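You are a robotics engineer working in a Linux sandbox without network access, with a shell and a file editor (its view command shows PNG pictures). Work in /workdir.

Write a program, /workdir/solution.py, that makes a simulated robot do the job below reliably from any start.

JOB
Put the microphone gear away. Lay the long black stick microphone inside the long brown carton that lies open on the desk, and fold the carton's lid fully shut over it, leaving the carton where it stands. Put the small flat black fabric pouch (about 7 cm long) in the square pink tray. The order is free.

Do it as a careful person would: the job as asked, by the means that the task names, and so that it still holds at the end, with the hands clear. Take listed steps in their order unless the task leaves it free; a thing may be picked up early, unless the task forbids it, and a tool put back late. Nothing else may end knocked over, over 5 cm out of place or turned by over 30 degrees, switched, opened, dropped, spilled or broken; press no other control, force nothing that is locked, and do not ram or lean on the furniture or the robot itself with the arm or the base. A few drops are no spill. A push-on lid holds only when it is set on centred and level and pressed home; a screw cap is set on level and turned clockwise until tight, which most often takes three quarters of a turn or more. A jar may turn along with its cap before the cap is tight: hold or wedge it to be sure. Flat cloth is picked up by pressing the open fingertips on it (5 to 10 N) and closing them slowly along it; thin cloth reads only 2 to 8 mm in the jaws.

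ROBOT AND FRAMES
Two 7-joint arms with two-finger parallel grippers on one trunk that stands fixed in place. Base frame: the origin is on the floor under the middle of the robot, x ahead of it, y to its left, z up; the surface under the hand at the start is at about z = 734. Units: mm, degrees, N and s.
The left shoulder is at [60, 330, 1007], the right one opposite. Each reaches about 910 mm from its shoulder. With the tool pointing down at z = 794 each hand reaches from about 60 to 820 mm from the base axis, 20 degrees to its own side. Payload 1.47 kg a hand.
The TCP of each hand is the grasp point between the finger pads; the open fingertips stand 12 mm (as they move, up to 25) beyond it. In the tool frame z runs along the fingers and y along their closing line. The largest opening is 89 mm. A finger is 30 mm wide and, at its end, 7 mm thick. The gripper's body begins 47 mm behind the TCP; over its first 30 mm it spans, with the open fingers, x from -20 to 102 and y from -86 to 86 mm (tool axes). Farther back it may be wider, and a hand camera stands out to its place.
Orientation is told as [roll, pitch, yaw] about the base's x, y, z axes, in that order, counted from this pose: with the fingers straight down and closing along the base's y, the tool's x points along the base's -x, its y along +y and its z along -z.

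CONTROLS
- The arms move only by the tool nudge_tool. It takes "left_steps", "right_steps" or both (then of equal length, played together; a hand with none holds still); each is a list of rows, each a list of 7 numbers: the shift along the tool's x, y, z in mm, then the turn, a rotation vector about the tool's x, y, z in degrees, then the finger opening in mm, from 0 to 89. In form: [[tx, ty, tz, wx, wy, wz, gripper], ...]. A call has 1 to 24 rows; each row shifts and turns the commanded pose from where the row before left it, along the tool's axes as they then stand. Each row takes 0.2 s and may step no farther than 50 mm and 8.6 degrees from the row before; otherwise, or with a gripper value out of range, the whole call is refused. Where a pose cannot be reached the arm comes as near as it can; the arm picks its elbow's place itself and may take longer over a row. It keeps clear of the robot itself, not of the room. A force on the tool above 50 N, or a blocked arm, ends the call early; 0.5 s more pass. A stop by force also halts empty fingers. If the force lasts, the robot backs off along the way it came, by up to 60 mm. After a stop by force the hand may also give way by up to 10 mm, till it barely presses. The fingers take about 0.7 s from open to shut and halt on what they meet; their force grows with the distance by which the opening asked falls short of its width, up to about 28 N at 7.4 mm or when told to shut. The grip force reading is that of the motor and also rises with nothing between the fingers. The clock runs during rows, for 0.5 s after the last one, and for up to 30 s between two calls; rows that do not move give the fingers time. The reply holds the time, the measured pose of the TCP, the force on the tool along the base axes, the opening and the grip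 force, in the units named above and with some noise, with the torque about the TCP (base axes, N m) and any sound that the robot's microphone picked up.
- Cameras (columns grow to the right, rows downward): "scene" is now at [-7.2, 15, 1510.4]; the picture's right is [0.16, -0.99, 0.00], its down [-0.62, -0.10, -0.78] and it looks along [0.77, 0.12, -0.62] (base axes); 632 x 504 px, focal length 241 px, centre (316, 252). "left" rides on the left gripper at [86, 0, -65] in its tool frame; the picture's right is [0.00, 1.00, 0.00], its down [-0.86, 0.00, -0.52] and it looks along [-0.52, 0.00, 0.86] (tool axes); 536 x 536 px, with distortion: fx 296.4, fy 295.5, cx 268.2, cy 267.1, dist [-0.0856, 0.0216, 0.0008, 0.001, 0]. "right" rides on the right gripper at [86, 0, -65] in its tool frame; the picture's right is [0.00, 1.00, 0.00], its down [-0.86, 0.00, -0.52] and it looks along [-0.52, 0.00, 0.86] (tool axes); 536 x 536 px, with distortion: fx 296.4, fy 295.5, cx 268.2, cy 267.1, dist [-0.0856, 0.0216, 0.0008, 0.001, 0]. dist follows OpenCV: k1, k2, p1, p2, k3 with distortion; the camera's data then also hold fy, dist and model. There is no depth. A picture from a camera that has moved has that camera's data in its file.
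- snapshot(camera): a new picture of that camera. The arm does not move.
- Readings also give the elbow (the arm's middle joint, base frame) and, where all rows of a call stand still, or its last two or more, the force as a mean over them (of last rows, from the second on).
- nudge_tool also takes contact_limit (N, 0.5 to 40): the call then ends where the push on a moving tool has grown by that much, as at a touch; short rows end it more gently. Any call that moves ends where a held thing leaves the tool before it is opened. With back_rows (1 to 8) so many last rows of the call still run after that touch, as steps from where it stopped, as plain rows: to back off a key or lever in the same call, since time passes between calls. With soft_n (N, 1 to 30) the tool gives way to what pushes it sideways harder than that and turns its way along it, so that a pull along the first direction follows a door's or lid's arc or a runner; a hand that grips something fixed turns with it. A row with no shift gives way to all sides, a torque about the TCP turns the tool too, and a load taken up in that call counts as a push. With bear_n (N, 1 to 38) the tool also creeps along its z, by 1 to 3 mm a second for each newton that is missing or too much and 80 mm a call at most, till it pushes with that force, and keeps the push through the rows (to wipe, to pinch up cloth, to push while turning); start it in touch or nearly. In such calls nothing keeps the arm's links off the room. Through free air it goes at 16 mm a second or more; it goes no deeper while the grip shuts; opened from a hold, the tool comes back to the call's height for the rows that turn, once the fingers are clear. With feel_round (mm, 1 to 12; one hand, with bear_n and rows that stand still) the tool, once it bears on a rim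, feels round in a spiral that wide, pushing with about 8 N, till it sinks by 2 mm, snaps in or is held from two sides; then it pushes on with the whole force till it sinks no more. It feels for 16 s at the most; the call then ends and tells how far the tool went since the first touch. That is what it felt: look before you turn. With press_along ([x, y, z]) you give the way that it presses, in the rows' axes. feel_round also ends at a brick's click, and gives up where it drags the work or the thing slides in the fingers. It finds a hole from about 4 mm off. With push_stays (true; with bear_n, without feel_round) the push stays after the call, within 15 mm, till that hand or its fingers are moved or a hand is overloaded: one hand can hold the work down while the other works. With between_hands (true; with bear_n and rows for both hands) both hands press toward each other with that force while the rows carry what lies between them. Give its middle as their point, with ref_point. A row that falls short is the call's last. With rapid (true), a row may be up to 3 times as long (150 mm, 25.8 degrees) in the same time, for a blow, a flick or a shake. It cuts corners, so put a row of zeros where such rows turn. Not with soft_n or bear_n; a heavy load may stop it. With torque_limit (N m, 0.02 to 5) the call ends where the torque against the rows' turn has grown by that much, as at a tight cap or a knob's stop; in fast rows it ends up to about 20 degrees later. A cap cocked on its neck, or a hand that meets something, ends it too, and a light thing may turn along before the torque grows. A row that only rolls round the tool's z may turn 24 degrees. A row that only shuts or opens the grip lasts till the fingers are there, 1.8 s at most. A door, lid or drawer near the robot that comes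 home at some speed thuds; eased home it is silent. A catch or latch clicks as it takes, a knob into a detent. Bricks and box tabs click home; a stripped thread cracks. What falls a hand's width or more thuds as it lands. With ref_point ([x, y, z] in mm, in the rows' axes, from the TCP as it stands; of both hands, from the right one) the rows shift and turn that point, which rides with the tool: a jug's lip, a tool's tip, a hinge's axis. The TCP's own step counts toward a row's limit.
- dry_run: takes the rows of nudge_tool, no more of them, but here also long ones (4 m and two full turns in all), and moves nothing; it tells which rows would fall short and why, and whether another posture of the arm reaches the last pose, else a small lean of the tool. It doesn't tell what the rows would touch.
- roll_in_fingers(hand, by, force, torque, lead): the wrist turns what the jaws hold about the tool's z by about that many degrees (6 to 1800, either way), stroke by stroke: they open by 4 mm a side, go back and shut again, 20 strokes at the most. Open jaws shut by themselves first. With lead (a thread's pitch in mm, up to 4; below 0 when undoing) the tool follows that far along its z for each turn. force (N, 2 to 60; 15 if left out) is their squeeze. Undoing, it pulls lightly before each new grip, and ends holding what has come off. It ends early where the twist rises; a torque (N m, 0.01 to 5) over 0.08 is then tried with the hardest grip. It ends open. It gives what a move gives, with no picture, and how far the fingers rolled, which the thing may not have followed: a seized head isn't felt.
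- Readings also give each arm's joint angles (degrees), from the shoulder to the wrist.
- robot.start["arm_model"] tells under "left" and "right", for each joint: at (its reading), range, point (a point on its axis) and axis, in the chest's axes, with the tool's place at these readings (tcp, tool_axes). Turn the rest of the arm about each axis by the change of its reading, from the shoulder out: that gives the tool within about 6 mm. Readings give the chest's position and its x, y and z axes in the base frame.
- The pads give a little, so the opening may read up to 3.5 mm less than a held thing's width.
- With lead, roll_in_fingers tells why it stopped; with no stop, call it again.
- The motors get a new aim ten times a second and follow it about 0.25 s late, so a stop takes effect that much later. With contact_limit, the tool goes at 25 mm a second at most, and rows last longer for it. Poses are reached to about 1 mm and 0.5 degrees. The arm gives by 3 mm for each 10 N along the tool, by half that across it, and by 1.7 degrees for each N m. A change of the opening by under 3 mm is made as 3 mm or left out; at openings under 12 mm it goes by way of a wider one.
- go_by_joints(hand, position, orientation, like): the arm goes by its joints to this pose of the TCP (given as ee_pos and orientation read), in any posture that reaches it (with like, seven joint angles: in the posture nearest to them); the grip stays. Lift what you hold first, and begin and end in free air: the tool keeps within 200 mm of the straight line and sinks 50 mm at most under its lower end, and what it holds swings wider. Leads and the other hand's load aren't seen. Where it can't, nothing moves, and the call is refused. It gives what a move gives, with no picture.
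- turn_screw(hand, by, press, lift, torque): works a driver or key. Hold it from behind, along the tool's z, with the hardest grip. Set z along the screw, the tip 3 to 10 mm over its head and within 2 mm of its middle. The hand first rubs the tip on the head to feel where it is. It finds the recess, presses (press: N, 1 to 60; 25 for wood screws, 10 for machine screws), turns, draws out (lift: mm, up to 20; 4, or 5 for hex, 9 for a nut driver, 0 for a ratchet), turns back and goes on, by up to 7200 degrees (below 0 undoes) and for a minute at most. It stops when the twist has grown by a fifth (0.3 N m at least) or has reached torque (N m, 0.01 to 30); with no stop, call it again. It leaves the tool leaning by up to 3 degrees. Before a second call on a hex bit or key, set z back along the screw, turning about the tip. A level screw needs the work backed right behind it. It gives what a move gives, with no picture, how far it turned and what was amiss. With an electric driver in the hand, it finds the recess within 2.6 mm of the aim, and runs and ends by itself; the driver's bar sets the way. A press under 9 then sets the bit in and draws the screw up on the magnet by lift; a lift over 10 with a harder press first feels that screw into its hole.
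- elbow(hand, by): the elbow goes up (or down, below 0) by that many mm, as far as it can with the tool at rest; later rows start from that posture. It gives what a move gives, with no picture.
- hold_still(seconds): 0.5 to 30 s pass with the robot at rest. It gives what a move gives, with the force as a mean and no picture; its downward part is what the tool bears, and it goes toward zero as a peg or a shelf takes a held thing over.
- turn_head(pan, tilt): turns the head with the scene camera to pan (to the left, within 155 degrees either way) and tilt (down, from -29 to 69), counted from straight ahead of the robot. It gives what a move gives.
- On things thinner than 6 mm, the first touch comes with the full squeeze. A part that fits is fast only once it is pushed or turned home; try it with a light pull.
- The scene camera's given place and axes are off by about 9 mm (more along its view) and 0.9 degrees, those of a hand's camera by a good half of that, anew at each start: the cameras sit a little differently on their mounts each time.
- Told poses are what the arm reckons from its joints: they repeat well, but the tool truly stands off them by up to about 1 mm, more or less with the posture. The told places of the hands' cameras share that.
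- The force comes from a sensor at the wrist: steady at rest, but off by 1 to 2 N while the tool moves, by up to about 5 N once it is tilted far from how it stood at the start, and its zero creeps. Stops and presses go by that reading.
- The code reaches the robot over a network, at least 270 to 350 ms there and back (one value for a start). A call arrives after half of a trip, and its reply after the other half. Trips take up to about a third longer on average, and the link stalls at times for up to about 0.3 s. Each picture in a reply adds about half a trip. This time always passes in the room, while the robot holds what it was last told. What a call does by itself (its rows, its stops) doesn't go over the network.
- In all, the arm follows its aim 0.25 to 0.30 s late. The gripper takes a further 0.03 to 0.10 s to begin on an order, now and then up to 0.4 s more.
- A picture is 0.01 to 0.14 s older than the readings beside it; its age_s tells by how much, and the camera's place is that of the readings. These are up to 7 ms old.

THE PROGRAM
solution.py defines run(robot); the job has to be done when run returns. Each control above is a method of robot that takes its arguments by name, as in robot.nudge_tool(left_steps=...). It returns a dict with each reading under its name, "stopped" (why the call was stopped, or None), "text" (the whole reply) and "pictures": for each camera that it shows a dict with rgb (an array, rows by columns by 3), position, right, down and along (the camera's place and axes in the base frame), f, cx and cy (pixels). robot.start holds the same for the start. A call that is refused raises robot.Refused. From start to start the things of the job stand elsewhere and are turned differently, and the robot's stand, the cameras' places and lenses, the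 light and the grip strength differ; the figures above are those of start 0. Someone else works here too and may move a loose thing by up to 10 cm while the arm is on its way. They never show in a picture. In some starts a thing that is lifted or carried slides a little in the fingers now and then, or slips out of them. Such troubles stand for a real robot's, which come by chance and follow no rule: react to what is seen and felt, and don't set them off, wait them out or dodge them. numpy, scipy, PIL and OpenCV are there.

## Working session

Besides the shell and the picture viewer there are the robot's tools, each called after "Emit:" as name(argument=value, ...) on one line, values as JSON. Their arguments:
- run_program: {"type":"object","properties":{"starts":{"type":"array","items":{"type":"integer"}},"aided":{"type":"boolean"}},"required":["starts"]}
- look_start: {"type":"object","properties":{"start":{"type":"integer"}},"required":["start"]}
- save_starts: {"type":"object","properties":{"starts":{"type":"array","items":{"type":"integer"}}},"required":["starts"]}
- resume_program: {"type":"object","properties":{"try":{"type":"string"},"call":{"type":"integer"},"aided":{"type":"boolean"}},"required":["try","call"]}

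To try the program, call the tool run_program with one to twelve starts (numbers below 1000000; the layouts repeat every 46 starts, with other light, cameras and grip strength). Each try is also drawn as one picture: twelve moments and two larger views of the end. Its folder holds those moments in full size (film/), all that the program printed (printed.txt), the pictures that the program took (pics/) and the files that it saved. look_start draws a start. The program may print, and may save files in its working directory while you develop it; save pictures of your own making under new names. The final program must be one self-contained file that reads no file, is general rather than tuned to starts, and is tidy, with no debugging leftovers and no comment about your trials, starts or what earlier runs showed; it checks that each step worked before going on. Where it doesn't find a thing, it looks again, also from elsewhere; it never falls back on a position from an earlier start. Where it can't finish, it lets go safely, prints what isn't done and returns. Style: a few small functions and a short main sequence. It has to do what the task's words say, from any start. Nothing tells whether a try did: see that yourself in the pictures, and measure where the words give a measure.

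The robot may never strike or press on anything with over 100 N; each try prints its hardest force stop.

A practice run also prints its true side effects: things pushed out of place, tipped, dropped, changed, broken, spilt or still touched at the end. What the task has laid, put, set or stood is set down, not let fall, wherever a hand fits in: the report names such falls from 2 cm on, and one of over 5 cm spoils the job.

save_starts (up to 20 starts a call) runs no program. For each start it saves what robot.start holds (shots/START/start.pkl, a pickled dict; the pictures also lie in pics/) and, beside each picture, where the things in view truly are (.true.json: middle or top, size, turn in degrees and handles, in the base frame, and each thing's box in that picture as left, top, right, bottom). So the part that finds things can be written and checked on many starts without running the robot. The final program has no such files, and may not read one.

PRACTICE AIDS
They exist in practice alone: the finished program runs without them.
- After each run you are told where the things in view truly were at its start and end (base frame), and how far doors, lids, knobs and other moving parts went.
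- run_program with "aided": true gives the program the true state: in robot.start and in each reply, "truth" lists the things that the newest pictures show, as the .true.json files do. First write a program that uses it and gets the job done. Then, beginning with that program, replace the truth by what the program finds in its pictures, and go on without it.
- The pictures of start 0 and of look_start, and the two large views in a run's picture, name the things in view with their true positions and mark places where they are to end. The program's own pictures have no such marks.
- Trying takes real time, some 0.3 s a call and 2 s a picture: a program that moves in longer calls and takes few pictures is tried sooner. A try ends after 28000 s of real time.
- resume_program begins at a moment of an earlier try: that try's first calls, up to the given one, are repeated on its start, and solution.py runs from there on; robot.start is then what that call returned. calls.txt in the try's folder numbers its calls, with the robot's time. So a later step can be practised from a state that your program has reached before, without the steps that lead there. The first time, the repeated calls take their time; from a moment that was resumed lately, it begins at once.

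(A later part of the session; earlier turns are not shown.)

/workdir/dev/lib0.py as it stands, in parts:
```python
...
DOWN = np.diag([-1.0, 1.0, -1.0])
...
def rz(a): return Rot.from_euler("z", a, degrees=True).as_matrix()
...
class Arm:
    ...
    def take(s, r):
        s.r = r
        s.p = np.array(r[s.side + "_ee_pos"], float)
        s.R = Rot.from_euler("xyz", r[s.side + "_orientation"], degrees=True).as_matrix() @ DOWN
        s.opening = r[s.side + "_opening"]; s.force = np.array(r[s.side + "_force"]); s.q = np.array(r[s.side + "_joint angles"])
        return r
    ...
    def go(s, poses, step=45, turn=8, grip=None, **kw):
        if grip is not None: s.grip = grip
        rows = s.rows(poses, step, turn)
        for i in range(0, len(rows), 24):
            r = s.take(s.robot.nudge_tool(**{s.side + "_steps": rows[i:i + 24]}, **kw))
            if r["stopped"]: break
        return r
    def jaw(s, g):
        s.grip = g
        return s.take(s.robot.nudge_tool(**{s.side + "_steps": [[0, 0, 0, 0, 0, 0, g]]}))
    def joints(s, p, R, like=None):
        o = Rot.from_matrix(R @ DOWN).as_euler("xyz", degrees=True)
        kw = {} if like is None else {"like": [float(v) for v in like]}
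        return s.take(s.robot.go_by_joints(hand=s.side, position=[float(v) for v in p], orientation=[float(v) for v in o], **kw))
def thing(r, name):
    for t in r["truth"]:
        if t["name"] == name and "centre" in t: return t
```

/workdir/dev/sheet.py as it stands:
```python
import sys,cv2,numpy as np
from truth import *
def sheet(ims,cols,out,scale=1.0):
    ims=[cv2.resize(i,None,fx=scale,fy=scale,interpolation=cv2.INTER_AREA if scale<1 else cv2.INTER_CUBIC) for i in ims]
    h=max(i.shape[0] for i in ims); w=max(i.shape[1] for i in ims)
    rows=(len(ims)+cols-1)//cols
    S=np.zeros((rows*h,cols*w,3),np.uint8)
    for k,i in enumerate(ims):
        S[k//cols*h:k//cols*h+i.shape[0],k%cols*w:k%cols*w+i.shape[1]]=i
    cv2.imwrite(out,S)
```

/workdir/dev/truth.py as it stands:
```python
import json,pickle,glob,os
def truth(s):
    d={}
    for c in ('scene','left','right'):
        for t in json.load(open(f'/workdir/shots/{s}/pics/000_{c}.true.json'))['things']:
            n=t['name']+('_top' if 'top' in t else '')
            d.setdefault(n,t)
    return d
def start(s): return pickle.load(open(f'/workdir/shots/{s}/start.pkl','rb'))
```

```bash
cd /workdir; ls runs/004_start0 runs/004_start0/pics; cat runs/004_start0/calls.txt | cut -c1-200; head -c 5000 runs/004_start0/printed.txt | grep -v "^chest\|^head\|wrist_torque\|elbow:"
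```

```text
runs/004_start0:
calls.txt
film
film.png
pics
printed.txt
solution.py

runs/004_start0/pics:
000_left.json
000_left.png
000_right.json
000_right.png
000_scene.json
000_scene.png
006_left.json
006_left.png
018_scene.json
018_scene.png
1 0.9 s nudge_tool
2 1.2 s dry_run
3 1.5 s dry_run
4 6.1 s go_by_joints
5 6.4 s snapshot
6 7.9 s nudge_tool
7 11.2 s nudge_tool
8 15.6 s go_by_joints
9 16.6 s nudge_tool
10 19.9 s nudge_tool
11 21.6 s nudge_tool
12 23.1 s nudge_tool
13 27.1 s nudge_tool
14 27.4 s snapshot
<class 'list'> 16
1.7184834480285645 clock: 0.9
left_ee_pos: [505.3, 394.2, 1061.6]
left_orientation: [0.0, -0.1, 0.0]
left_force: [0.0, -0.1, 0.0]
left_opening: 88.8
left_grip_force: 0.0
left_joint angles: [-89.7, -21.8, 69.1, 107.0, 20.6, 81.7, 154.8]
right_ee_pos: [461.1, -42.6, 988.1]
right_orientation: [0.0, 0.0, -0.1]
right_force: [0.1, 0.0, -0.1]
right_opening: 88.8
right_grip_force: 0.2
right_joint angles: [23.7, 3.8, 12.3, 109.0, -0.9, 67.2, -143.7]
left joints allow a turn about the tool's z of: [340.0, -50.0]
{'stopped': None, 'text': 'right hand would fall short: row 1, 2, 3, 4 (row 1: the arm is stretched; short by 45.0 mm and 0.0 degrees; no clear posture reaches the last pose from here; it does with the tool turned by [5.0, -30.0, 0.0] degrees about the base axes)', 'right hand would fall short': 'row 1, 2, 3, 4 (row 1: the arm is stretched; short by 45.0 mm and 0.0 degrees; no clear posture reaches the last pose from here; it does with the tool turned by [5.0, -30.0, 0.0] degrees about the base axes)', 'truth': [{'name': 'shotgun microphone', 'centre': [594.0, -107.0, 748.0], 'size': [200.0, 29.0, 29.0], 'yaw': 1.0, 'tilt': 0, 'foot_top_z': [734.0, 763.0]}, {'name': 'brown microphone carton', 'centre': [556.0, 337.0, 752.0], 'size': [246.0, 68.0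, 36.0], 'yaw': 60.0, 'tilt': 0, 'foot_top_z': [734.0, 769.0]}, {'name': 'black microphone pouch', 'centre': [613.0, -177.0, 754.0], 'size': [12.0, 66.0, 40.0], 'yaw': -15.0, 'tilt': 0, 'foot_top_z': [734.0, 774.0]}, {'name': 'pink tray', 'top': [800.0, -170.0, 737.0], 'size': [122.0, 142.0], 'yaw': -90.0}, {'name': 'brown microphone carton lid', 'centre': [513.0, 362.0, 802.0], 'handles': [[500.0, 370.0, 828.0]], 'moves': 'turns', 'axis': [-0.5, -0.86, 0.0], 'pivot': [527.0, 354.0, 772.0], 'now': 120.0, 'shut_open': [0.0, 170.0]}, {'name': 'gain dial', 'centre': [772.0, -44.0, 775.0], 'handles': [[772.0, -44.0, 777.0]], 'moves': 'turns', 'axis': [0.0, 0.0, -1.0], 'pivot': [772.0, -44.0, 764.0], 'now': 120.0, 'shut_open': [0.0, 240.0]}, {'name': 'recorder power switch', 'centre': [770.0, 22.0, 768.0], 'handles': [[770.0, 22.0, 769.0]], 'moves': 'slides', 'axis': [0.0, -1.0, 0.0], 'now': 0.0, 'shut_open': [0.0, 12.0]}, {'name': 'record key', 'centre': [786.0, -16.0, 766.0], 'handles': [[786.0, -16.0, 767.0]], 'moves': 'slides', 'axis': [0.0, 0.0, -1.0], 'now': -0.0, 'shut_open': [0.0, 2.0]}, {'name': 'rechargeable battery', 'centre': [747.0, 500.0, 745.0], 'size': [50.0, 14.0, 14.0], 'yaw': -94.0, 'tilt': 15, 'foot_top_z': [736.0, 754.0]}, {'name': 'tester key', 'centre': [758.0, 253.0, 754.0], 'handles': [[758.0, 253.0, 755.0]], 'moves': 'slides', 'axis': [0.0, 0.0, -1.0], 'now': -0.0, 'shut_open': [0.0, 2.0]}, {'name': 'voice recorder', 'centre': [810.0, -10.0, 749.0], 'size': [105.0, 130.0, 30.0], 'yaw': -90.0, 'tilt': 0, 'foot_top_z': [734.0, 764.0]}, {'name': 'rechargeable battery', 'centre': [785.0, 500.0, 745.0], 'size': [50.0, 14.0, 14.0], 'yaw': -90.0, 'tilt': 15, 'foot_top_z': [736.0, 754.0]}, {'name': 'pink tray', 'centre': [800.0, -170.0, 749.0], 'size': [130.0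, 150.0, 30.0], 'yaw': -90.0, 'tilt': 0, 'foot_top_z': [734.0, 764.0]}, {'name': 'battery dish', 'centre': [785.0, 500.0, 740.0], 'size': [80.0, 125.0, 12.0], 'yaw': -90.0, 'tilt': 0, 'foot_top_z': [734.0, 746.0]}, {'name': 'battery tester', 'centre': [785.0, 270.0, 748.0], 'size': [75.0, 85.0, 29.0], 'yaw': -90.0, 'tilt': 0, 'foot_top_z': [734.0, 763.0]}, {'name': 'battery charger switch', 'centre': [830.0, 406.0, 758.0], 'handles': [[830.0, 406.0, 759.0]], 'moves': 'slides', 'axis': [0.0, -1.0, 0.0], 'now': 0.0, 'shut_open': [0.0, 12.0]}], 'pictures': {}}
{'stopped': None, 'text': 'every row is in reach', 'every row is in reach': '', 'truth': [{'name': 'shotgun microphone', 'centre': [594.0, -107.0, 748.0], 'size': [200.0, 29.0, 29.0], 'yaw': 1.0, 'tilt': 0, 'foot_top_z': [734.0, 763.0]}, {'name': 'brown microphone carton', 'centre': [556.0, 337.0, 752.0], 'size': [246.0, 68.0, 36.0], 'yaw': 60.0, 'tilt': 0, 'foot_top_z': [734.0, 769.0]}, {'name': 'black microphone pouch', 'centre': [613.0, -177.0, 754.0], 'size': [12.0, 66.0, 40.0], 'yaw': -15.0, 'tilt': 0, 'foot_top_z': [734.0, 774.0]}, {'name': 'pink tray', 'top': [800.0, -170.0, 737.0], 'size': [122.0, 14
```

```bash
cd /workdir; grep -n "dict_keys" runs/004_start0/printed.txt | cut -c1-700; cat > dev/e2.py <<'E'
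def snap(robot, cam):
    return robot.snapshot(camera=cam)["pictures"][cam]["rgb"]
def run(robot):
    L, Rr = Arm(robot, "left"), Arm(robot, "right")
    L.joints([560, 330, 900], rz(150) @ DOWN, like=[0,0,0,100,0,90,0]); snap(robot,"left")
    L.go([([556, 337, 850], rz(240) @ DOWN)]); snap(robot,"left")
    L.go([([556, 337, 850], rz(330) @ DOWN)]); snap(robot,"left")
    Rr.joints([600, -140, 830], rz(180) @ DOWN, like=[0,0,0,100,0,90,0]); snap(robot,"right")
    Rr.go([([600, -140, 810], rz(-90) @ DOWN)]); snap(robot,"right")
    # look at the left gripper from the right one
    L.go([([556, 337, 1000], rz(240) @ DOWN), ([450, 120, 1000], rz(90) @ DOWN)], grip=29)
    Rr.go([([500, -200, 1000], rz(-90) @ DOWN)])
    R = Rot.from_euler("x", 59, degrees=True).as_matrix() @ rz(0+90) @ DOWN
    Rr.joints([450, -90, 1080], R); snap(robot,"right")
    print(Rr.q, Rr.p, L.p)
    L.jaw(45); snap(robot,"right")
    L.jaw(0); snap(robot,"right")
    L.jaw(89); snap(robot,"right")
    L.go([([450, 120, 1000], rz(180) @ DOWN)], grip=29); snap(robot,"right"); snap(robot,"left")
E
cat dev/lib0.py dev/e2.py > solution.py
```

```text
22:head pan, tilt: [9.0, 38.6] dict_keys(['stopped', 'text', 'clock', 'left_ee_pos', 'left_orientation', 'left_force', 'left_wrist_torque', 'left_opening', 'left_grip_force', 'left_joint angles', 'left_elbow', 'right_ee_pos', 'right_orientation', 'right_force', 'right_wrist_torque', 'right_opening', 'right_grip_force', 'right_joint angles', 'right_elbow', "left joints allow a turn about the tool's z of", 'chest position', 'chest axes', 'head pan, tilt', 'truth', 'pictures']) dict_keys([])
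44:head pan, tilt: [9.0, 38.6] dict_keys([])
45:taken dict_keys(['stopped', 'text', 'taken', 'truth', 'pictures'])
```

Emit:
run_program(starts=[0])

```text
start 0: the program ran to its end; ended at 46 s after 24 calls; force stops 0; side effects: none; picture: runs/005_start0/film.png
truly, at the start (base frame, mm): shotgun microphone middle [594.0, -107.0, 748.0], turned 1.0 degrees; brown microphone carton middle [556.0, 337.0, 752.0], turned 60.0 degrees; black microphone pouch middle [613.0, -177.0, 754.0], turned -15.0 degrees; pink tray top [800.0, -170.0, 737.0], turned -90.0 degrees; brown microphone carton lid middle [513.0, 362.0, 802.0], turned to 120.0 degrees (shut 0.0, open 170.0); gain dial middle [772.0, -44.0, 775.0], turned to 120.0 degrees (shut 0.0, open 240.0); recorder power switch middle [770.0, 22.0, 768.0], slid to 0.0 (shut 0.0, open 12.0); record key middle [786.0, -16.0, 766.0], slid to -0.0 (shut 0.0, open 2.0); rechargeable battery middle [747.0, 500.0, 745.0], turned -94.0 degrees; tester key middle [758.0, 253.0, 754.0], slid to -0.0 (shut 0.0, open 2.0); rechargeable battery middle [785.0, 500.0, 745.0], turned -90.0 degrees; voice recorder middle [810.0, -10.0, 749.0], turned -90.0 degrees; battery dish middle [785.0, 500.0, 740.0], turned -90.0 degrees; battery tester middle [785.0, 270.0, 748.0], turned -90.0 degrees; battery charger switch middle [830.0, 406.0, 758.0], slid to 0.0 (shut 0.0, open 12.0); pink tray middle [800.0, -170.0, 749.0], turned -90.0 degrees
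truly, at the end (base frame, mm): shotgun microphone middle [594.0, -107.0, 748.0], turned 1.0 degrees; brown microphone carton middle [556.0, 337.0, 752.0], turned 60.0 degrees; black microphone pouch middle [613.0, -177.0, 754.0], turned -15.0 degrees; pink tray top [800.0, -170.0, 737.0], turned -90.0 degrees; brown microphone carton lid middle [513.0, 362.0, 802.0], turned to 120.0 degrees (shut 0.0, open 170.0); tester key middle [758.0, 253.0, 754.0], slid to -0.0 (shut 0.0, open 2.0); battery tester middle [785.0, 270.0, 748.0], turned -90.0 degrees
truly, parts that move: brown microphone carton lid turns from 0 (shut) to 170 (open) degrees: 120 at the start, 120 to 120 on the way, 120 at the end; gain dial turns from 0 (shut) to 240 (open) degrees: 120 at the start, 120 to 120 on the way, 120 at the end; recorder power switch slides from 0 (shut) to 12 (open) mm: 0 at the start, 0 to 0 on the way, 0 at the end; record key slides from 0 (shut) to 2 (open) mm: -0 at the start, -0 to -0 on the way, -0 at the end; tester key slides from 0 (shut) to 2 (open) mm: -0 at the start, -0 to -0 on the way, -0 at the end; battery charger switch slides from 0 (shut) to 12 (open) mm: 0 at the start, 0 to 0 on the way, 0 at the end; spare microphone box lid turns from 0 (shut) to 170 (open) degrees: -0 at the start, -0 to -0 on the way, -0 at the end; stapler arm turns from 0 (shut) to 9 (open) degrees: -0 at the start, -0 to -0 on the way, -0 at the end
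[-68.5 -35.3  58.5 127.9  83.5 101.8  63.7] [ 449.6  -90.2 1080. ] [449.4 119.3 998.6]
```

```bash
cd /workdir/dev; ls ../runs/005_start0/pics | grep png | tr '\n' ' '; python3 - <<'E'
from sheet import *
import glob
f=[x for x in sorted(glob.glob('../runs/005_start0/pics/*.png')) if '000_' not in x]
sheet([cv2.imread(x) for x in f[:6]],3,'a.png',1.2)
sheet([cv2.imread(x) for x in f[5:]],3,'b.png',1.0)
E
```

```text
000_left.png 000_right.png 000_scene.png 002_left.png 005_left.png 007_left.png 010_right.png 012_right.png 019_right.png 021_right.png 023_right.png 026_right.png 028_right.png 029_left.png 
```

View /workdir/dev/a.png

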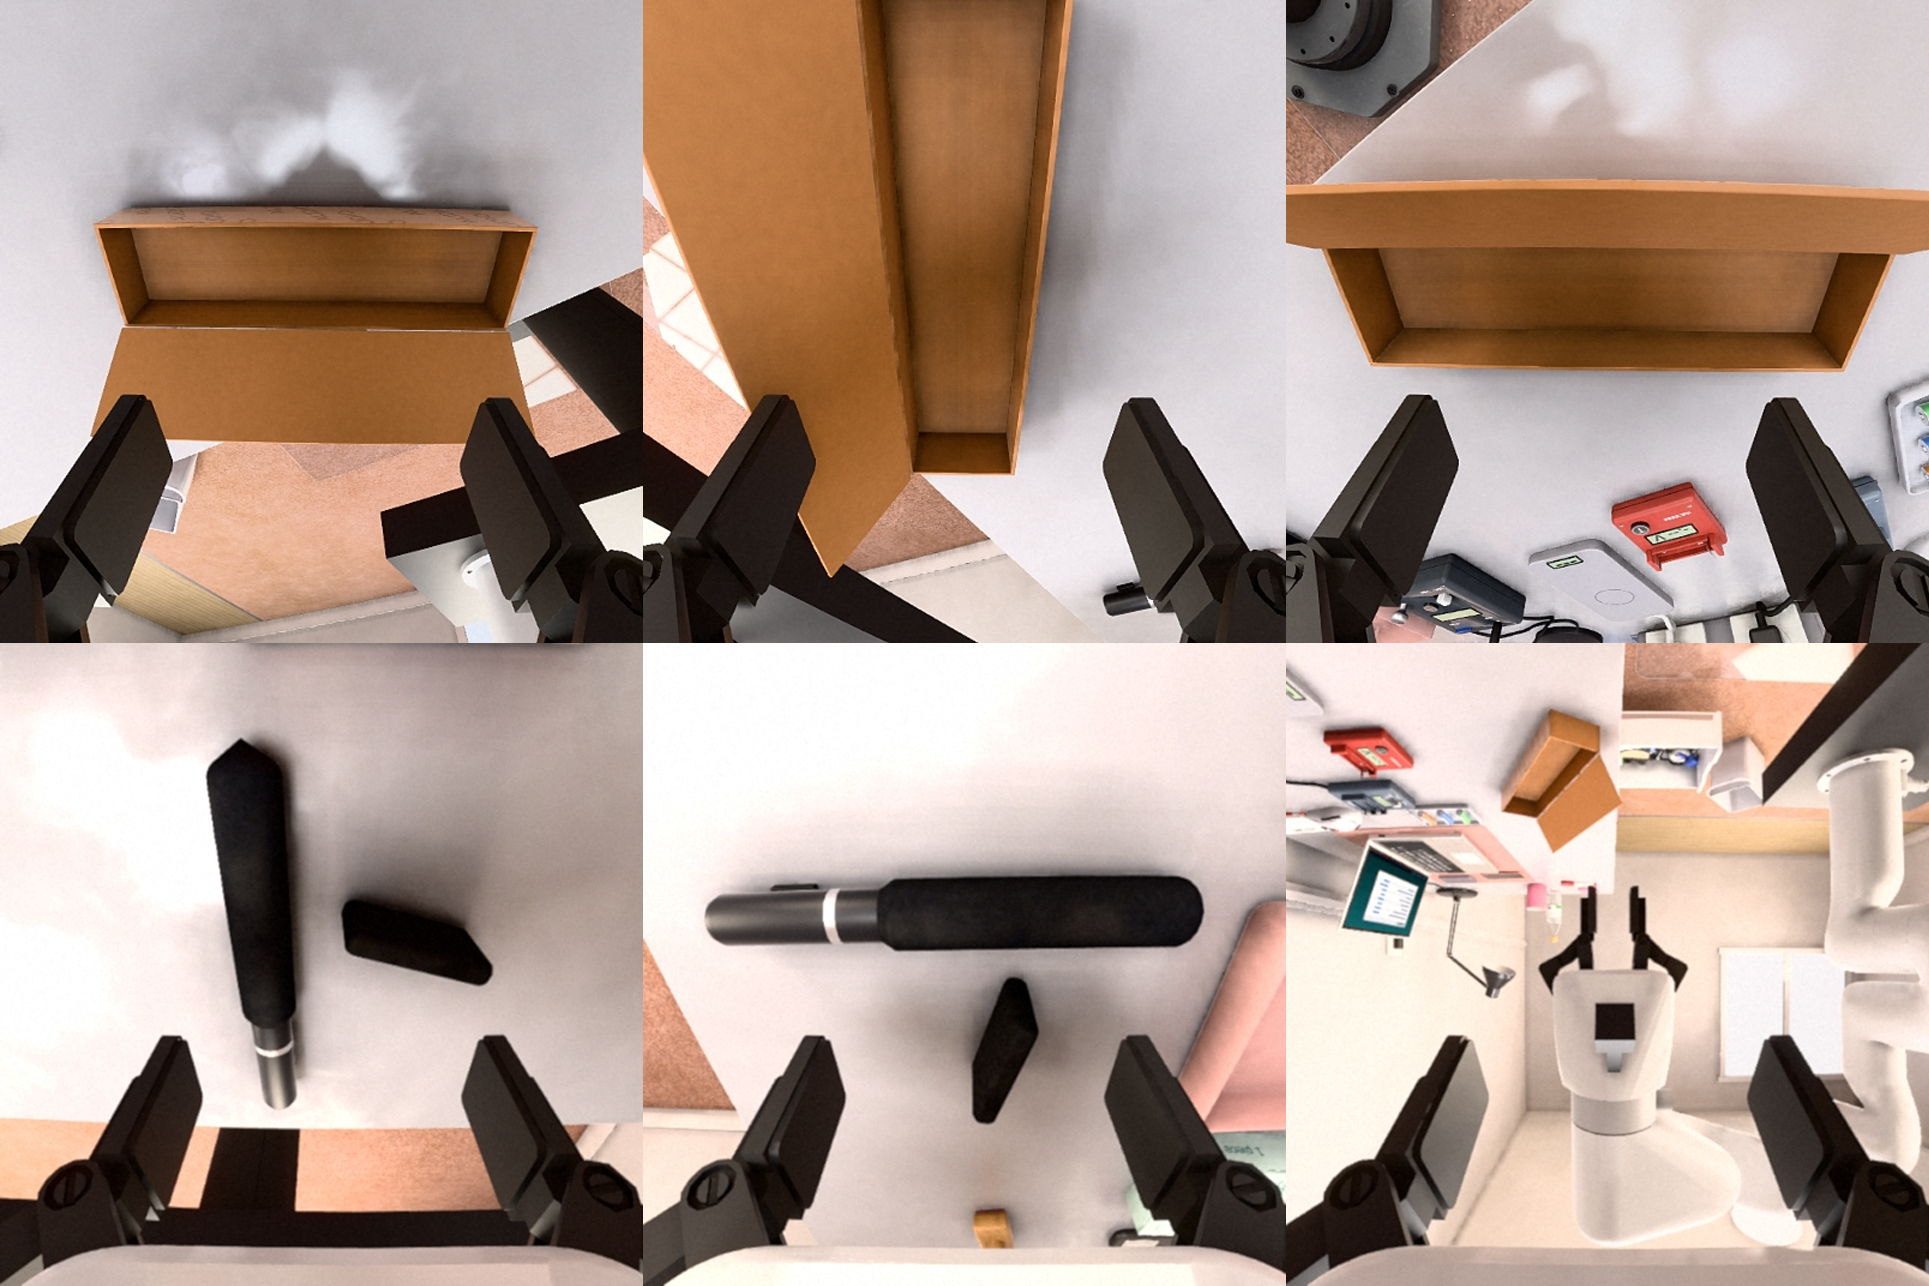

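View /workdir/dev/b.png

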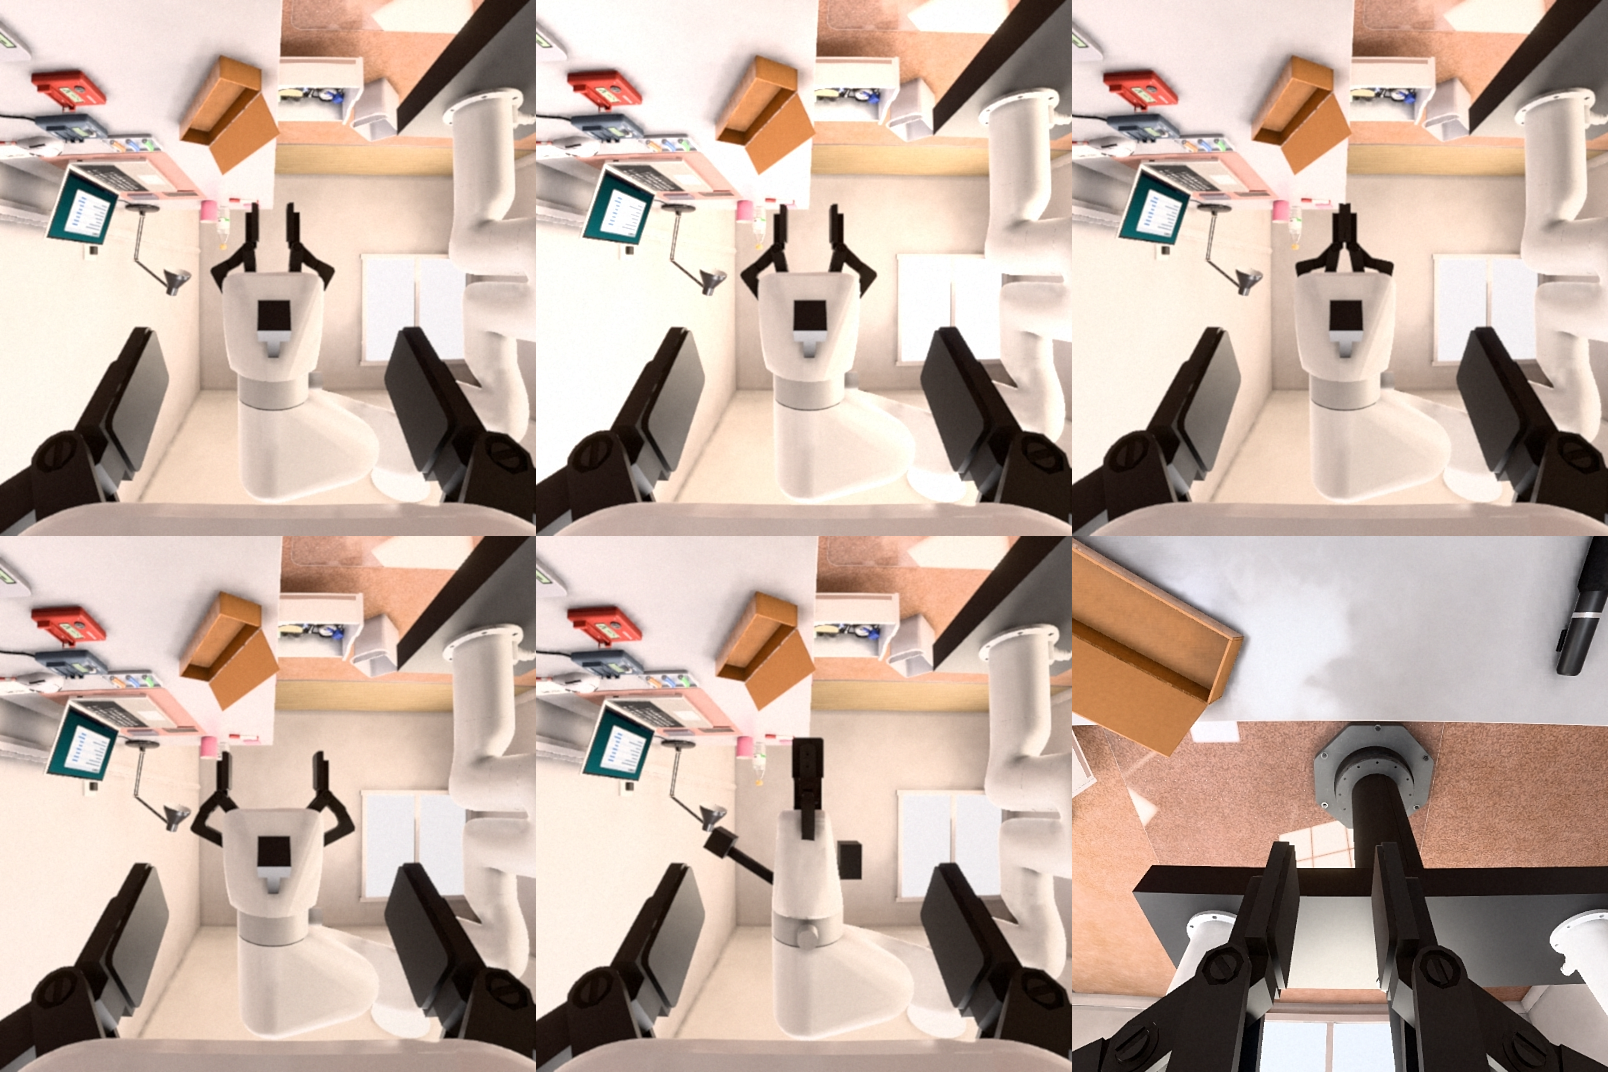

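```bash
cd /workdir/dev; cat > cam.py <<'E'
import numpy as np, cv2, json
def load(path):
    d=json.load(open(path[:-4]+'.json')); d={k:(np.array(v,float) if isinstance(v,list) else v) for k,v in d.items()}
    d['rgb']=cv2.imread(path)[:,:,::-1].copy(); return d
def proj(d,P):
    P=np.asarray(P,float); sh=P.shape[:-1]; Q=(P.reshape(-1,3)-d['position'])@np.array([d['right'],d['down'],d['along']]).T
    x,y=Q[:,0]/Q[:,2],Q[:,1]/Q[:,2]
    k1,k2,p1,p2,_=d.get('dist',[0]*5); r=x*x+y*y; g=1+k1*r+k2*r*r
    xd=x*g+2*p1*x*y+p2*(r+2*x*x); yd=y*g+p1*(r+2*y*y)+2*p2*x*y
    return np.stack([xd*d['f']+d['cx'],yd*d.get('fy',d['f'])+d['cy']],-1).reshape(*sh,2)
E
python3 - <<'E'
from sheet import *; from cam import *
ims=[]
for n in ('019','021','023','028'):
    d=load(f'../runs/005_start0/pics/{n}_right.png')
    s=4
    X,Z=np.meshgrid(np.arange(-110,110,1/s),np.arange(110,-35,-1/s))
    uv=proj(d,np.stack([449.6+X,119.3+0*X,998.6+Z],-1)).astype(np.float32)
    im=cv2.remap(d['rgb'][:,:,::-1].copy(),uv,None,cv2.INTER_CUBIC)
    for x in range(-100,101,20): cv2.line(im,((x+110)*s,0),((x+110)*s,999),(0,200,0),1); cv2.putText(im,str(x),((x+110)*s,12),0,.45,(255,0,0))
    for z in range(-20,101,20): cv2.line(im,(0,(110-z)*s),(999,(110-z)*s),(0,200,0),1); cv2.putText(im,str(z),(0,(110-z)*s),0,.45,(255,0,0))
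    ims.append(im)
sheet(ims,2,'a.png')
E
```

```text
(no output)
```

View /workdir/dev/a.png

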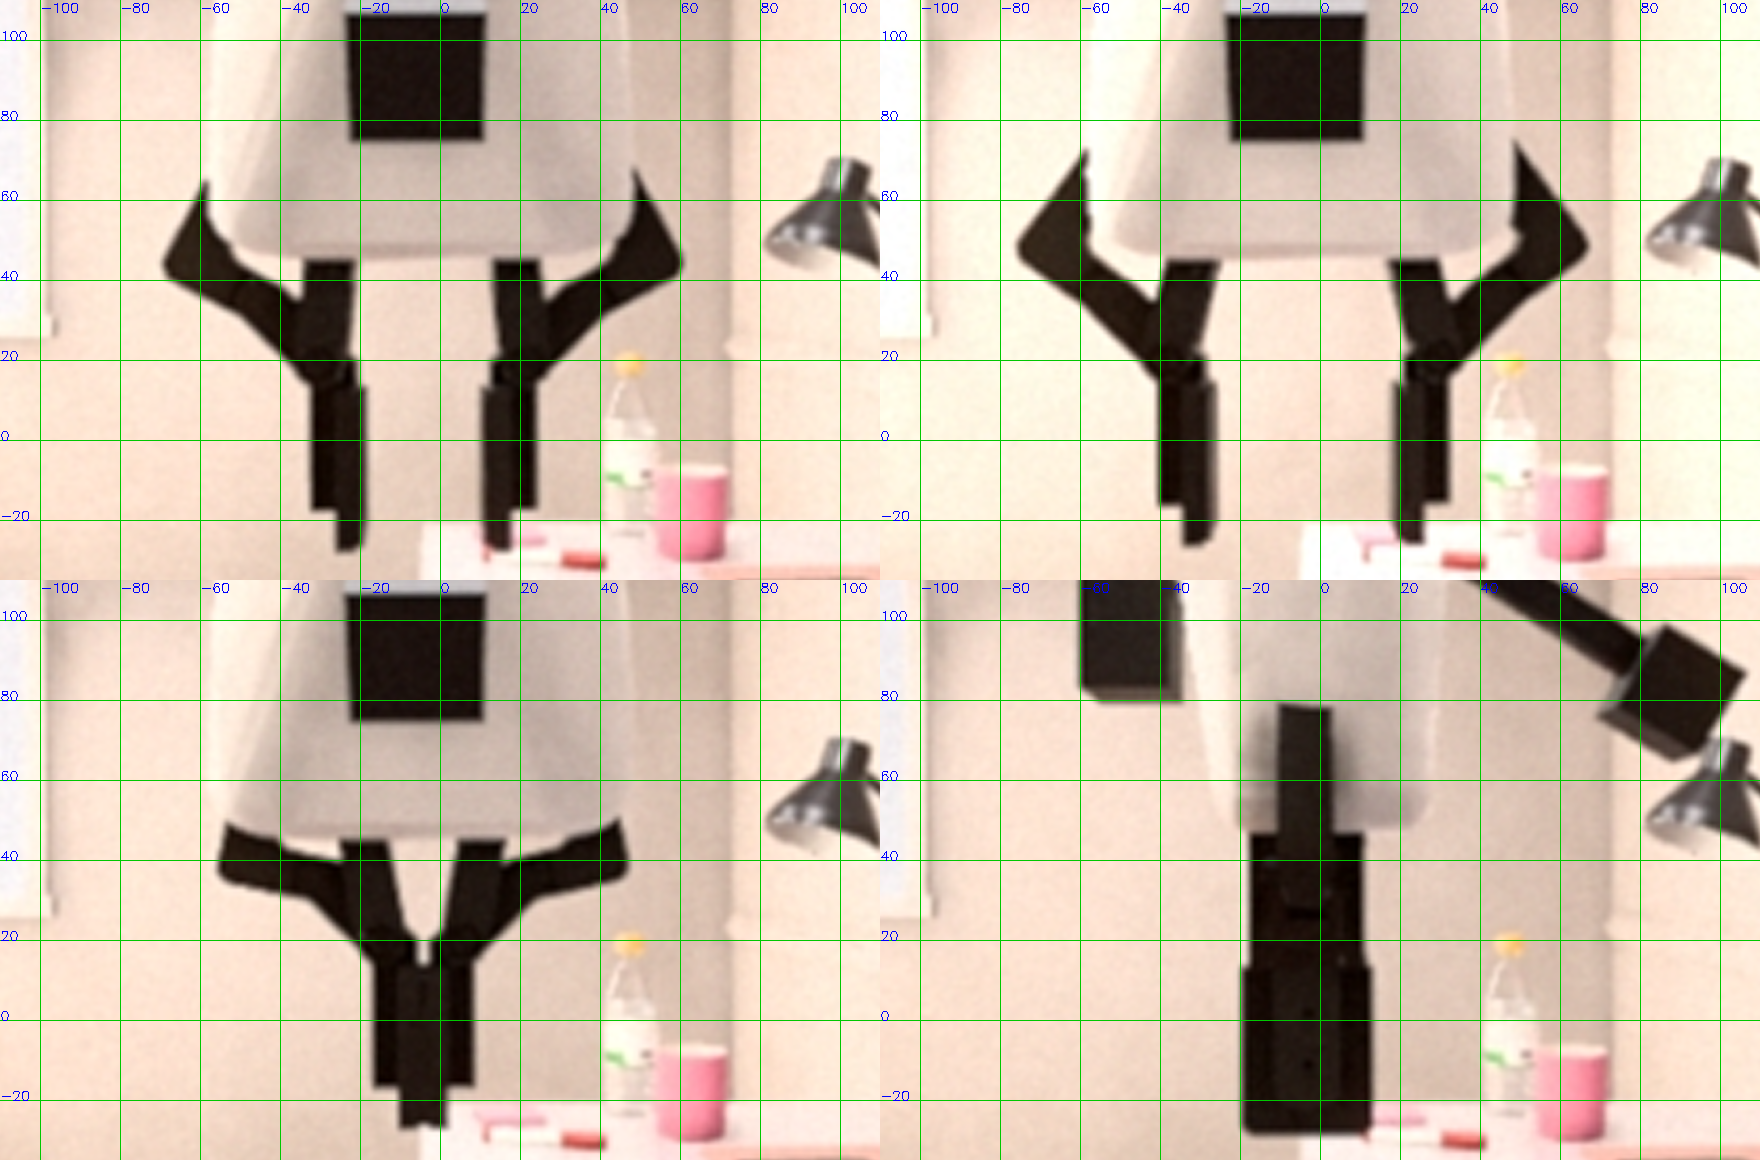

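```bash
cd /workdir; cat > dev/e3.py <<'E'
def snap(robot, cam):
    r = robot.snapshot(camera=cam); r["pictures"][cam]["rgb"]; return r
def unit(a): return np.array([np.cos(np.radians(a)), np.sin(np.radians(a)), 0])
UP = np.array([0, 0, 1.])
def st(A, tag):
    r = A.r; s = A.side
    m = thing(r, "shotgun microphone"); c = thing(r, "brown microphone carton"); l = thing(r, "brown microphone carton lid")
    print(tag, A.p, "F", A.force, "T", r[s + "_wrist_torque"], "op", A.opening, r[s + "_grip_force"], r["stopped"], m and (m["centre"], m["yaw"], m["tilt"]), c and (c["centre"], c["yaw"], c["tilt"]), l and l["now"], [k+str(r[k]) for k in r if "sound" in k or "heard" in k])
def run(robot):
    L, Rr = Arm(robot, "left"), Arm(robot, "right")
    Rr.joints([350, -450, 1000], rz(180) @ DOWN, like=[0,0,0,100,0,90,0])
    m = np.array([518, -55, 748.5]); u = unit(0)
    R = rz(180) @ DOWN
    L.joints(m + [0, 0, 120], R, like=[0,0,0,100,0,90,0]); snap(robot, "left"); st(L, "over")
    for s in (40, 0, -47, -60, -85):
        L.go([(m + s * u + 60 * UP, R), (m + s * u + 16 * UP, R)], grip=45)
        L.jaw(0); st(L, "grip %d" % s)
        if s in (0, -47):
            L.take(robot.hold_still(seconds=0.5)); st(L, "  rest")
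            L.go([(L.p + 30 * UP, R)]); L.take(robot.hold_still(seconds=1)); st(L, "  up"); snap(robot, "left")
            L.go([(L.p - 30 * UP, R)])
        L.jaw(45); st(L, "  let")
        L.go([(L.p + 40 * UP, R)])
    s = -47
    L.go([(m + s * u + 60 * UP, R), (m + s * u + 16 * UP, R)], grip=45); L.jaw(0)
    L.go([(L.p + 110 * UP, R)]); st(L, "lifted")
    c = np.array([563, 245, 734.]); a = unit(-60); n = unit(30)   # n: toward the hinge
    R1 = Rot.from_rotvec(np.cross(UP, -n) * 10, degrees=True).as_matrix() @ rz(120) @ DOWN
    g = c + s * a + [0, 0, 17] + 0 * n
    tcp = g - 16 * R1[:, 2]
    L.go([(tcp + 100 * UP, R1)]); snap(robot, "left"); st(L, "above")
    L.go([(tcp + 40 * UP, R1)]); st(L, "40"); snap(robot, "left")
    L.go([(tcp - 5 * UP, R1)], step=5, contact_limit=3); st(L, "down"); print(tcp); snap(robot, "left")
    L.jaw(L.opening + 5); st(L, "open")
    L.go([(L.p + 100 * UP, R1)], step=15); st(L, "out"); snap(robot, "left")
    R2 = rz(210) @ DOWN
    piv = c + 34 * n + 38 * UP
    def arc(t): return piv + 50 * (-n * np.cos(np.radians(t)) + UP * np.sin(np.radians(t))) + 25 * UP
    p0 = piv + 60 * n + (43 + 25) * UP
    L.go([(p0 + 80 * UP, R2), (p0, R2)], grip=0); st(L, "behind"); snap(robot, "left")
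    for k in (50, 40, 30, 20, 10, 0, -10):
        L.go([(piv + k * n + 72 * UP, R2)], step=5); st(L, "k%d" % k)
    snap(robot, "left")
    for t in (50, 40, 30, 20, 10):
        L.go([(arc(t), R2)], step=5); st(L, "t%d" % t)
    L.go([(arc(-5), R2)], step=2, contact_limit=5); st(L, "press"); print(L.r["text"][-300:])
    L.go([(L.p + 100 * UP, R2)]); snap(robot, "left"); st(L, "end")
    L.take(robot.hold_still(seconds=10)); snap(robot, "left"); st(L, "end")
E
cat dev/lib0.py dev/e3.py > solution.py
```

```text
(no output)
```

Emit:
run_program(starts=[4], aided=true)

```text
start 4: the program ran to its end; ended at 107 s after 65 calls; force stops 0; side effects: none; picture: runs/006_start4/film.png
truly, at the start (base frame, mm): shotgun microphone middle [518.0, -55.0, 748.0], turned 0.0 degrees; brown microphone carton middle [563.0, 245.0, 752.0], turned -60.0 degrees; black microphone pouch middle [641.0, 15.0, 754.0], turned 82.0 degrees; pink tray top [750.0, -170.0, 737.0], turned -90.0 degrees; brown microphone carton lid middle [606.0, 270.0, 802.0], turned to 120.0 degrees (shut 0.0, open 170.0); gain dial middle [722.0, -44.0, 775.0], turned to 120.0 degrees (shut 0.0, open 240.0); recorder power switch middle [720.0, 22.0, 768.0], slid to 0.0 (shut 0.0, open 12.0)
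truly, at the end (base frame, mm): brown microphone carton middle [563.0, 245.0, 752.0], turned -60.0 degrees; black microphone pouch middle [641.0, 15.0, 754.0], turned 82.0 degrees; pink tray top [750.0, -170.0, 737.0], turned -90.0 degrees; brown microphone carton lid middle [563.0, 245.0, 771.0], turned to -0.0 degrees (shut 0.0, open 170.0); tester key middle [708.0, 253.0, 754.0], slid to -0.0 (shut 0.0, open 2.0); battery tester middle [735.0, 270.0, 748.0], turned -90.0 degrees; rubber stamp middle [570.0, -420.0, 773.0], turned -80.0 degrees; phone charging pad middle [830.0, 150.0, 739.0], turned -90.0 degrees; rechargeable battery middle [697.0, 500.0, 745.0], turned -94.0 degrees; ink pad middle [540.0, -600.0, 742.0], turned -90.0 degrees; battery charger middle [820.0, 400.0, 749.0], turned -90.0 degrees; rechargeable battery middle [735.0, 500.0, 745.0], turned -90.0 degrees; voice recorder middle [760.0, -10.0, 749.0], turned -90.0 degrees; battery dish middle [735.0, 500.0, 740.0], turned -90.0 degrees; rechargeable battery middle [773.0, 500.0, 745.0], turned -86.0 degrees; desk microphone cord middle [883.0, -19.0, 748.0]
truly, parts that move: brown microphone carton lid turns from 0 (shut) to 170 (open) degrees: 120 at the start, -0 to 120 on the way, -0 at the end; gain dial turns from 0 (shut) to 240 (open) degrees: 120 at the start, 120 to 120 on the way, 120 at the end; recorder power switch slides from 0 (shut) to 12 (open) mm: 0 at the start, 0 to 0 on the way, 0 at the end; record key slides from 0 (shut) to 2 (open) mm: -0 at the start, -0 to -0 on the way, -0 at the end; spare microphone box lid turns from 0 (shut) to 170 (open) degrees: -0 at the start, -0 to -0 on the way, -0 at the end; battery charger switch slides from 0 (shut) to 12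 (open) mm: 0 at the start, 0 to 0 on the way, 0 at the end; tester key slides from 0 (shut) to 2 (open) mm: -0 at the start, -0 to -0 on the way, -0 at the end
8.8 276.3 843.9] F [-0.4  0.1  0.2] T [-0.02, -0.07, 0.01] op 0.0 18.6 None ([563.0, 248.0, 751.0], -60.0, 0) ([563.0, 245.0, 752.0], -60.0, 0) 102.3 []
k20 [609.3 272.5 843.6] F [-0.2  0.2 -0.7] T [-0.03, -0.04, 0.02] op 0.0 18.4 None ([563.0, 248.0, 751.0], -60.0, 0) ([563.0, 245.0, 752.0], -60.0, 0) 93.6 []
k10 [601.9 266.7 844.1] F [0. 0. 0.] T [0.0, -0.01, 0.01] op 0.0 18.6 None ([563.0, 248.0, 751.0], -60.0, 0) ([563.0, 245.0, 752.0], -60.0, 0) 83.9 []
k0 [592.1 261.8 844.1] F [0.  0.7 0.3] T [-0.1, 0.01, 0.01] op 0.0 19.3 None ([563.0, 248.0, 751.0], -60.0, 0) ([563.0, 245.0, 752.0], -60.0, 0) 71.4 []
k-10 [583.7 257.4 844.1] F [0.  0.4 0. ] T [-0.05, -0.01, 0.01] op 0.0 19.0 None ([563.0, 248.0, 751.0], -60.0, 0) ([563.0, 245.0, 752.0], -60.0, 0) 61.6 []
t50 [564.5 245.3 835.1] F [-0.2  0.3  0.6] T [-0.05, -0.03, 0.0] op 0.0 18.9 None ([563.0, 248.0, 751.0], -60.0, 0) ([563.0, 245.0, 752.0], -60.0, 0) 38.6 []
t40 [559.3 243.7 829.3] F [0.2 0.2 0.2] T [-0.02, 0.03, 0.02] op 0.0 19.2 None ([563.0, 248.0, 751.0], -60.0, 0) ([563.0, 245.0, 752.0], -60.0, 0) 30.9 []
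t30 [554.3 239.6 822.3] F [0.4 0.1 0.2] T [-0.01, 0.06, 0.01] op 0.0 18.4 None ([563.0, 248.0, 751.0], -60.0, 0) ([563.0, 245.0, 752.0], -60.0, 0) 22.6 []
t20 [552.5 239.1 813.7] F [-0.1  0.2  0.2] T [-0.03, -0.02, 0.01] op 0.0 18.2 None ([563.0, 248.0, 751.0], -60.0, 0) ([563.0, 245.0, 752.0], -60.0, 0) 15.4 []
t10 [550.4 237.  806.1] F [0.  0.1 0.5] T [-0.02, -0.01, 0.0] op 0.0 18.7 None ([563.0, 248.0, 751.0], -60.0, 0) ([563.0, 245.0, 752.0], -60.0, 0) 8.2 []
press [549.4 236.6 796.6] F [-0.3  0.4  1.2] T [-0.06, 0.03, 0.01] op 0.0 16.8 stopped in row 7 (left hand): the force on the tool changed by as much as was asked; the commanded pose now lies on the row's line, as far along as the tool got ([563.0, 248.0, 752.0], -60.0, 0) ([563.0, 245.0, 752.0], -60.0, 0) -0.0 ['heardthud']
est position: [-0.1, -0.1, 1007.1]
chest axes: [[1.0, 0.0, 0.0], [0.0, 1.0, 0.0], [0.0, 0.0, 1.0]]
head pan, tilt: [16.0, 51.9]
heard: thud
stopped in row 7 (left hand): the force on the tool changed by as much as was asked; the commanded pose now lies on the row's line, as far along as the tool got
end [548.5 237.4 896.2] F [-0.4  0.3 -0.2] T [-0.04, -0.05, 0.01] op 0.0 18.2 None ([563.0, 248.0, 752.0], -60.0, 0) ([563.0, 245.0, 752.0], -60.0, 0) -0.0 []
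end [549.  237.3 896.7] F [-0.3  0.2  0.3] T [-0.03, -0.05, 0.01] op 0.0 18.7 None ([563.0, 248.0, 752.0], -60.0, 0) ([563.0, 245.0, 752.0], -60.0, 0) -0.0 []
```

```bash
cd /workdir; head -28 runs/006_start4/printed.txt | cut -c1-330 | sed 's/; the commanded.*got//'; cd dev; python3 - <<'E'
from sheet import *
import glob
f=[x for x in sorted(glob.glob('../runs/006_start4/pics/*.png')) if '000_' not in x]
print(f)
sheet([cv2.imread(x) for x in f[1:9]],4,'a.png',.9)
E
```

```text
over [518.2 -55.2 869.1] F [ 0.  -0.3  0.2] T [0.05, 0.0, 0.01] op 88.8 0.0 None ([518.0, -55.0, 748.0], 0.0, 0) ([563.0, 245.0, 752.0], -60.0, 0) 120.0 []
grip 40 [558.2 -55.4 764.5] F [0.4 0.3 1.1] T [-0.02, -0.18, 0.0] op 28.8 22.4 None ([518.0, -56.0, 749.0], 0.0, 0) ([563.0, 245.0, 752.0], -60.0, 0) 120.0 []
  let [557.6 -55.6 764.7] F [0.1 0.1 0. ] T [-0.01, 0.01, 0.0] op 45.2 0.2 None ([517.0, -56.0, 748.0], 0.0, 0) ([563.0, 245.0, 752.0], -60.0, 0) 120.0 []
grip 0 [518.9 -55.3 765.3] F [-0.7  1.1  2.2] T [-0.02, 0.14, -0.05] op 28.8 23.2 None ([517.0, -56.0, 749.0], 0.0, 0) ([563.0, 245.0, 752.0], -60.0, 0) 120.0 []
  rest [518.8 -55.3 765.3] F [-0.7  0.4  0.1] T [-0.03, -0.17, 0.01] op 28.8 22.3 None ([517.0, -55.0, 749.0], 0.0, 0) ([563.0, 245.0, 752.0], -60.0, 0) 120.0 []
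  up [518.9 -54.7 794.4] F [-0.1 -0.1 -1.3] T [0.02, -0.01, 0.01] op 28.8 22.6 None ([518.0, -55.0, 777.0], 0.0, 1) ([563.0, 245.0, 752.0], -60.0, 0) 120.0 []
  let [518.7 -54.3 764.5] F [-0.2  0.3 -0.1] T [-0.05, -0.03, 0.01] op 45.2 0.0 None ([516.0, -55.0, 748.0], 0.0, 0) ([563.0, 245.0, 752.0], -60.0, 0) 120.0 []
grip -47 [471.9 -55.4 766.4] F [-0.9  0.4  0.6] T [-0.05, 0.05, 0.0] op 21.2 23.0 None ([516.0, -56.0, 749.0], 0.0, 0) ([563.0, 245.0, 752.0], -60.0, 0) 120.0 []
  rest [471.9 -55.4 766.4] F [-0.8  0.3  0. ] T [-0.03, -0.12, 0.02] op 20.8 23.2 None ([516.0, -56.0, 749.0], 0.0, 0) ([563.0, 245.0, 752.0], -60.0, 0) 120.0 []
  up [471.9 -55.6 795.6] F [-0.2  0.2 -0.1] T [-0.03, -0.03, 0.0] op 0.0 17.4 None ([516.0, -57.0, 749.0], 0.0, 0) ([563.0, 245.0, 752.0], -60.0, 0) 120.0 []
  let [471.7 -55.5 788.8] F [0.  0.1 0. ] T [-0.02, 0.0, 0.01] op 45.2 0.2 None ([516.0, -57.0, 749.0], 0.0, 0) ([563.0, 245.0, 752.0], -60.0, 0) 120.0 []
grip -60 [458.2 -55.6 764.8] F [-0.5  0.3 -0.1] T [-0.06, -0.1, -0.02] op 21.2 22.8 None ([516.0, -56.0, 749.0], 0.0, 0) ([563.0, 245.0, 752.0], -60.0, 0) 120.0 []
  let [458.3 -55.6 764.9] F [-0.3  0.3  0. ] T [-0.04, -0.04, 0.01] op 45.5 0.0 None ([516.0, -56.0, 748.0], 0.0, 0) ([563.0, 245.0, 752.0], -60.0, 0) 120.0 []
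grip -85 [432.3 -54.6 764.6] F [ 0.   0.1 -0.1] T [-0.03, -0.14, -0.01] op 21.2 22.7 None ([516.0, -55.0, 749.0], 0.0, 0) ([563.0, 245.0, 752.0], -60.0, 0) 120.0 []
  let [432.4 -54.5 764.6] F [-0.2  0.2 -0.1] T [-0.02, -0.03, 0.01] op 45.5 0.0 None ([516.0, -55.0, 748.0], 0.0, 0) ([563.0, 245.0, 752.0], -60.0, 0) 120.0 []
lifted [470.4 -55.1 874.6] F [ 0.1  0.  -1.9] T [0.01, 0.08, 0.01] op 21.2 23.0 None ([516.0, -55.0, 858.0], 0.0, 0) ([563.0, 245.0, 752.0], -60.0, 0) 120.0 []
above [537.7 284.2 866.7] F [-0.5  0.  -1.2] T [0.05, -0.05, 0.0] op 20.8 22.6 None ([564.0, 246.0, 846.0], -59.0, 11) ([563.0, 245.0, 752.0], -60.0, 0) 120.0 []
40 [536.7 283.3 806.1] F [-0.3  0.5 -1. ] T [-0.02, 0.01, 0.0] op 20.8 22.8 None ([562.0, 245.0, 786.0], -59.0, 10) ([563.0, 245.0, 752.0], -60.0, 0) 120.0 []
down [536.9 284.8 774.9] F [-0.4  0.3 -1. ] T [0.02, -0.01, -0.01] op 21.2 22.8 stopped in row 9 (left hand): the force on the tool changed by as much as was asked ([562.0, 246.0, 757.0], -60.0, 10) ([563.0, 245.0, 752.0], -60.0, 0) 120.0 []
[537.09386027 284.31400856 766.75692405]
open [536.3 284.6 774.7] F [0.3 0.3 0.5] T [-0.02, -0.03, 0.0] op 26.5 0.2 None ([564.0, 248.0, 751.0], -60.0, 0) ([563.0, 245.0, 752.0], -60.0, 0) 120.0 []
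out [536.6 284.3 875. ] F [-0.3  0.   0.3] T [-0.01, -0.03, 0.0] op 26.5 0.0 None ([563.0, 248.0, 751.0], -60.0, 0) ([563.0, 245.0, 752.0], -60.0, 0) 120.0 []
behind [644.2 292.5 839.4] F [-0.3  0.2 -0.1] T [-0.02, -0.04, 0.01] op 0.0 18.3 None ([563.0, 248.0, 751.0], -60.0, 0) ([563.0, 245.0, 752.0], -60.0, 0) 120.0 []
k50 [636.  286.5 844.5] F [-0.3  0.3  0.1] T [-0.04, -0.05, 0.01] op 0.0 18.5 None ([563.0, 248.0, 751.0], -60.0, 0) ([563.0, 245.0, 752.0], -60.0, 0) 120.0 []
k40 [627.1 282.3 844.4] F [0.2 0.5 0.1] T [-0.06, -0.01, 0.02] op 0.0 18.6 None ([563.0, 248.0, 751.0], -60.0, 0) ([563.0, 245.0, 752.0], -60.0, 0) 111.1 []
k30 [618.8 276.3 843.9] F [-0.4  0.1  0.2] T [-0.02, -0.07, 0.01] op 0.0 18.6 None ([563.0, 248.0, 751.0], -60.0, 0) ([563.0, 245.0, 752.0], -60.0, 0) 102.3 []
k20 [609.3 272.5 843.6] F [-0.2  0.2 -0.7] T [-0.03, -0.04, 0.02] op 0.0 18.4 None ([563.0, 248.0, 751.0], -60.0, 0) ([563.0, 245.0, 752.0], -60.0, 0) 93.6 []
k10 [601.9 266.7 844.1] F [0. 0. 0.] T [0.0, -0.01, 0.01] op 0.0 18.6 None ([563.0, 248.0, 751.0], -60.0, 0) ([563.0, 245.0, 752.0], -60.0, 0) 83.9 []
['../runs/006_start4/pics/004_left.png', '../runs/006_start4/pics/017_left.png', '../runs/006_start4/pics/028_left.png', '../runs/006_start4/pics/048_left.png', '../runs/006_start4/pics/050_left.png', '../runs/006_start4/pics/053_left.png', '../runs/006_start4/pics/056_left.png', '../runs/006_start4/pics/059_left.png', '../runs/006_start4/pics/069_left.png', '../runs/006_start4/pics/079_left.png', '../runs/006_start4/pics/082_left.png']
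```

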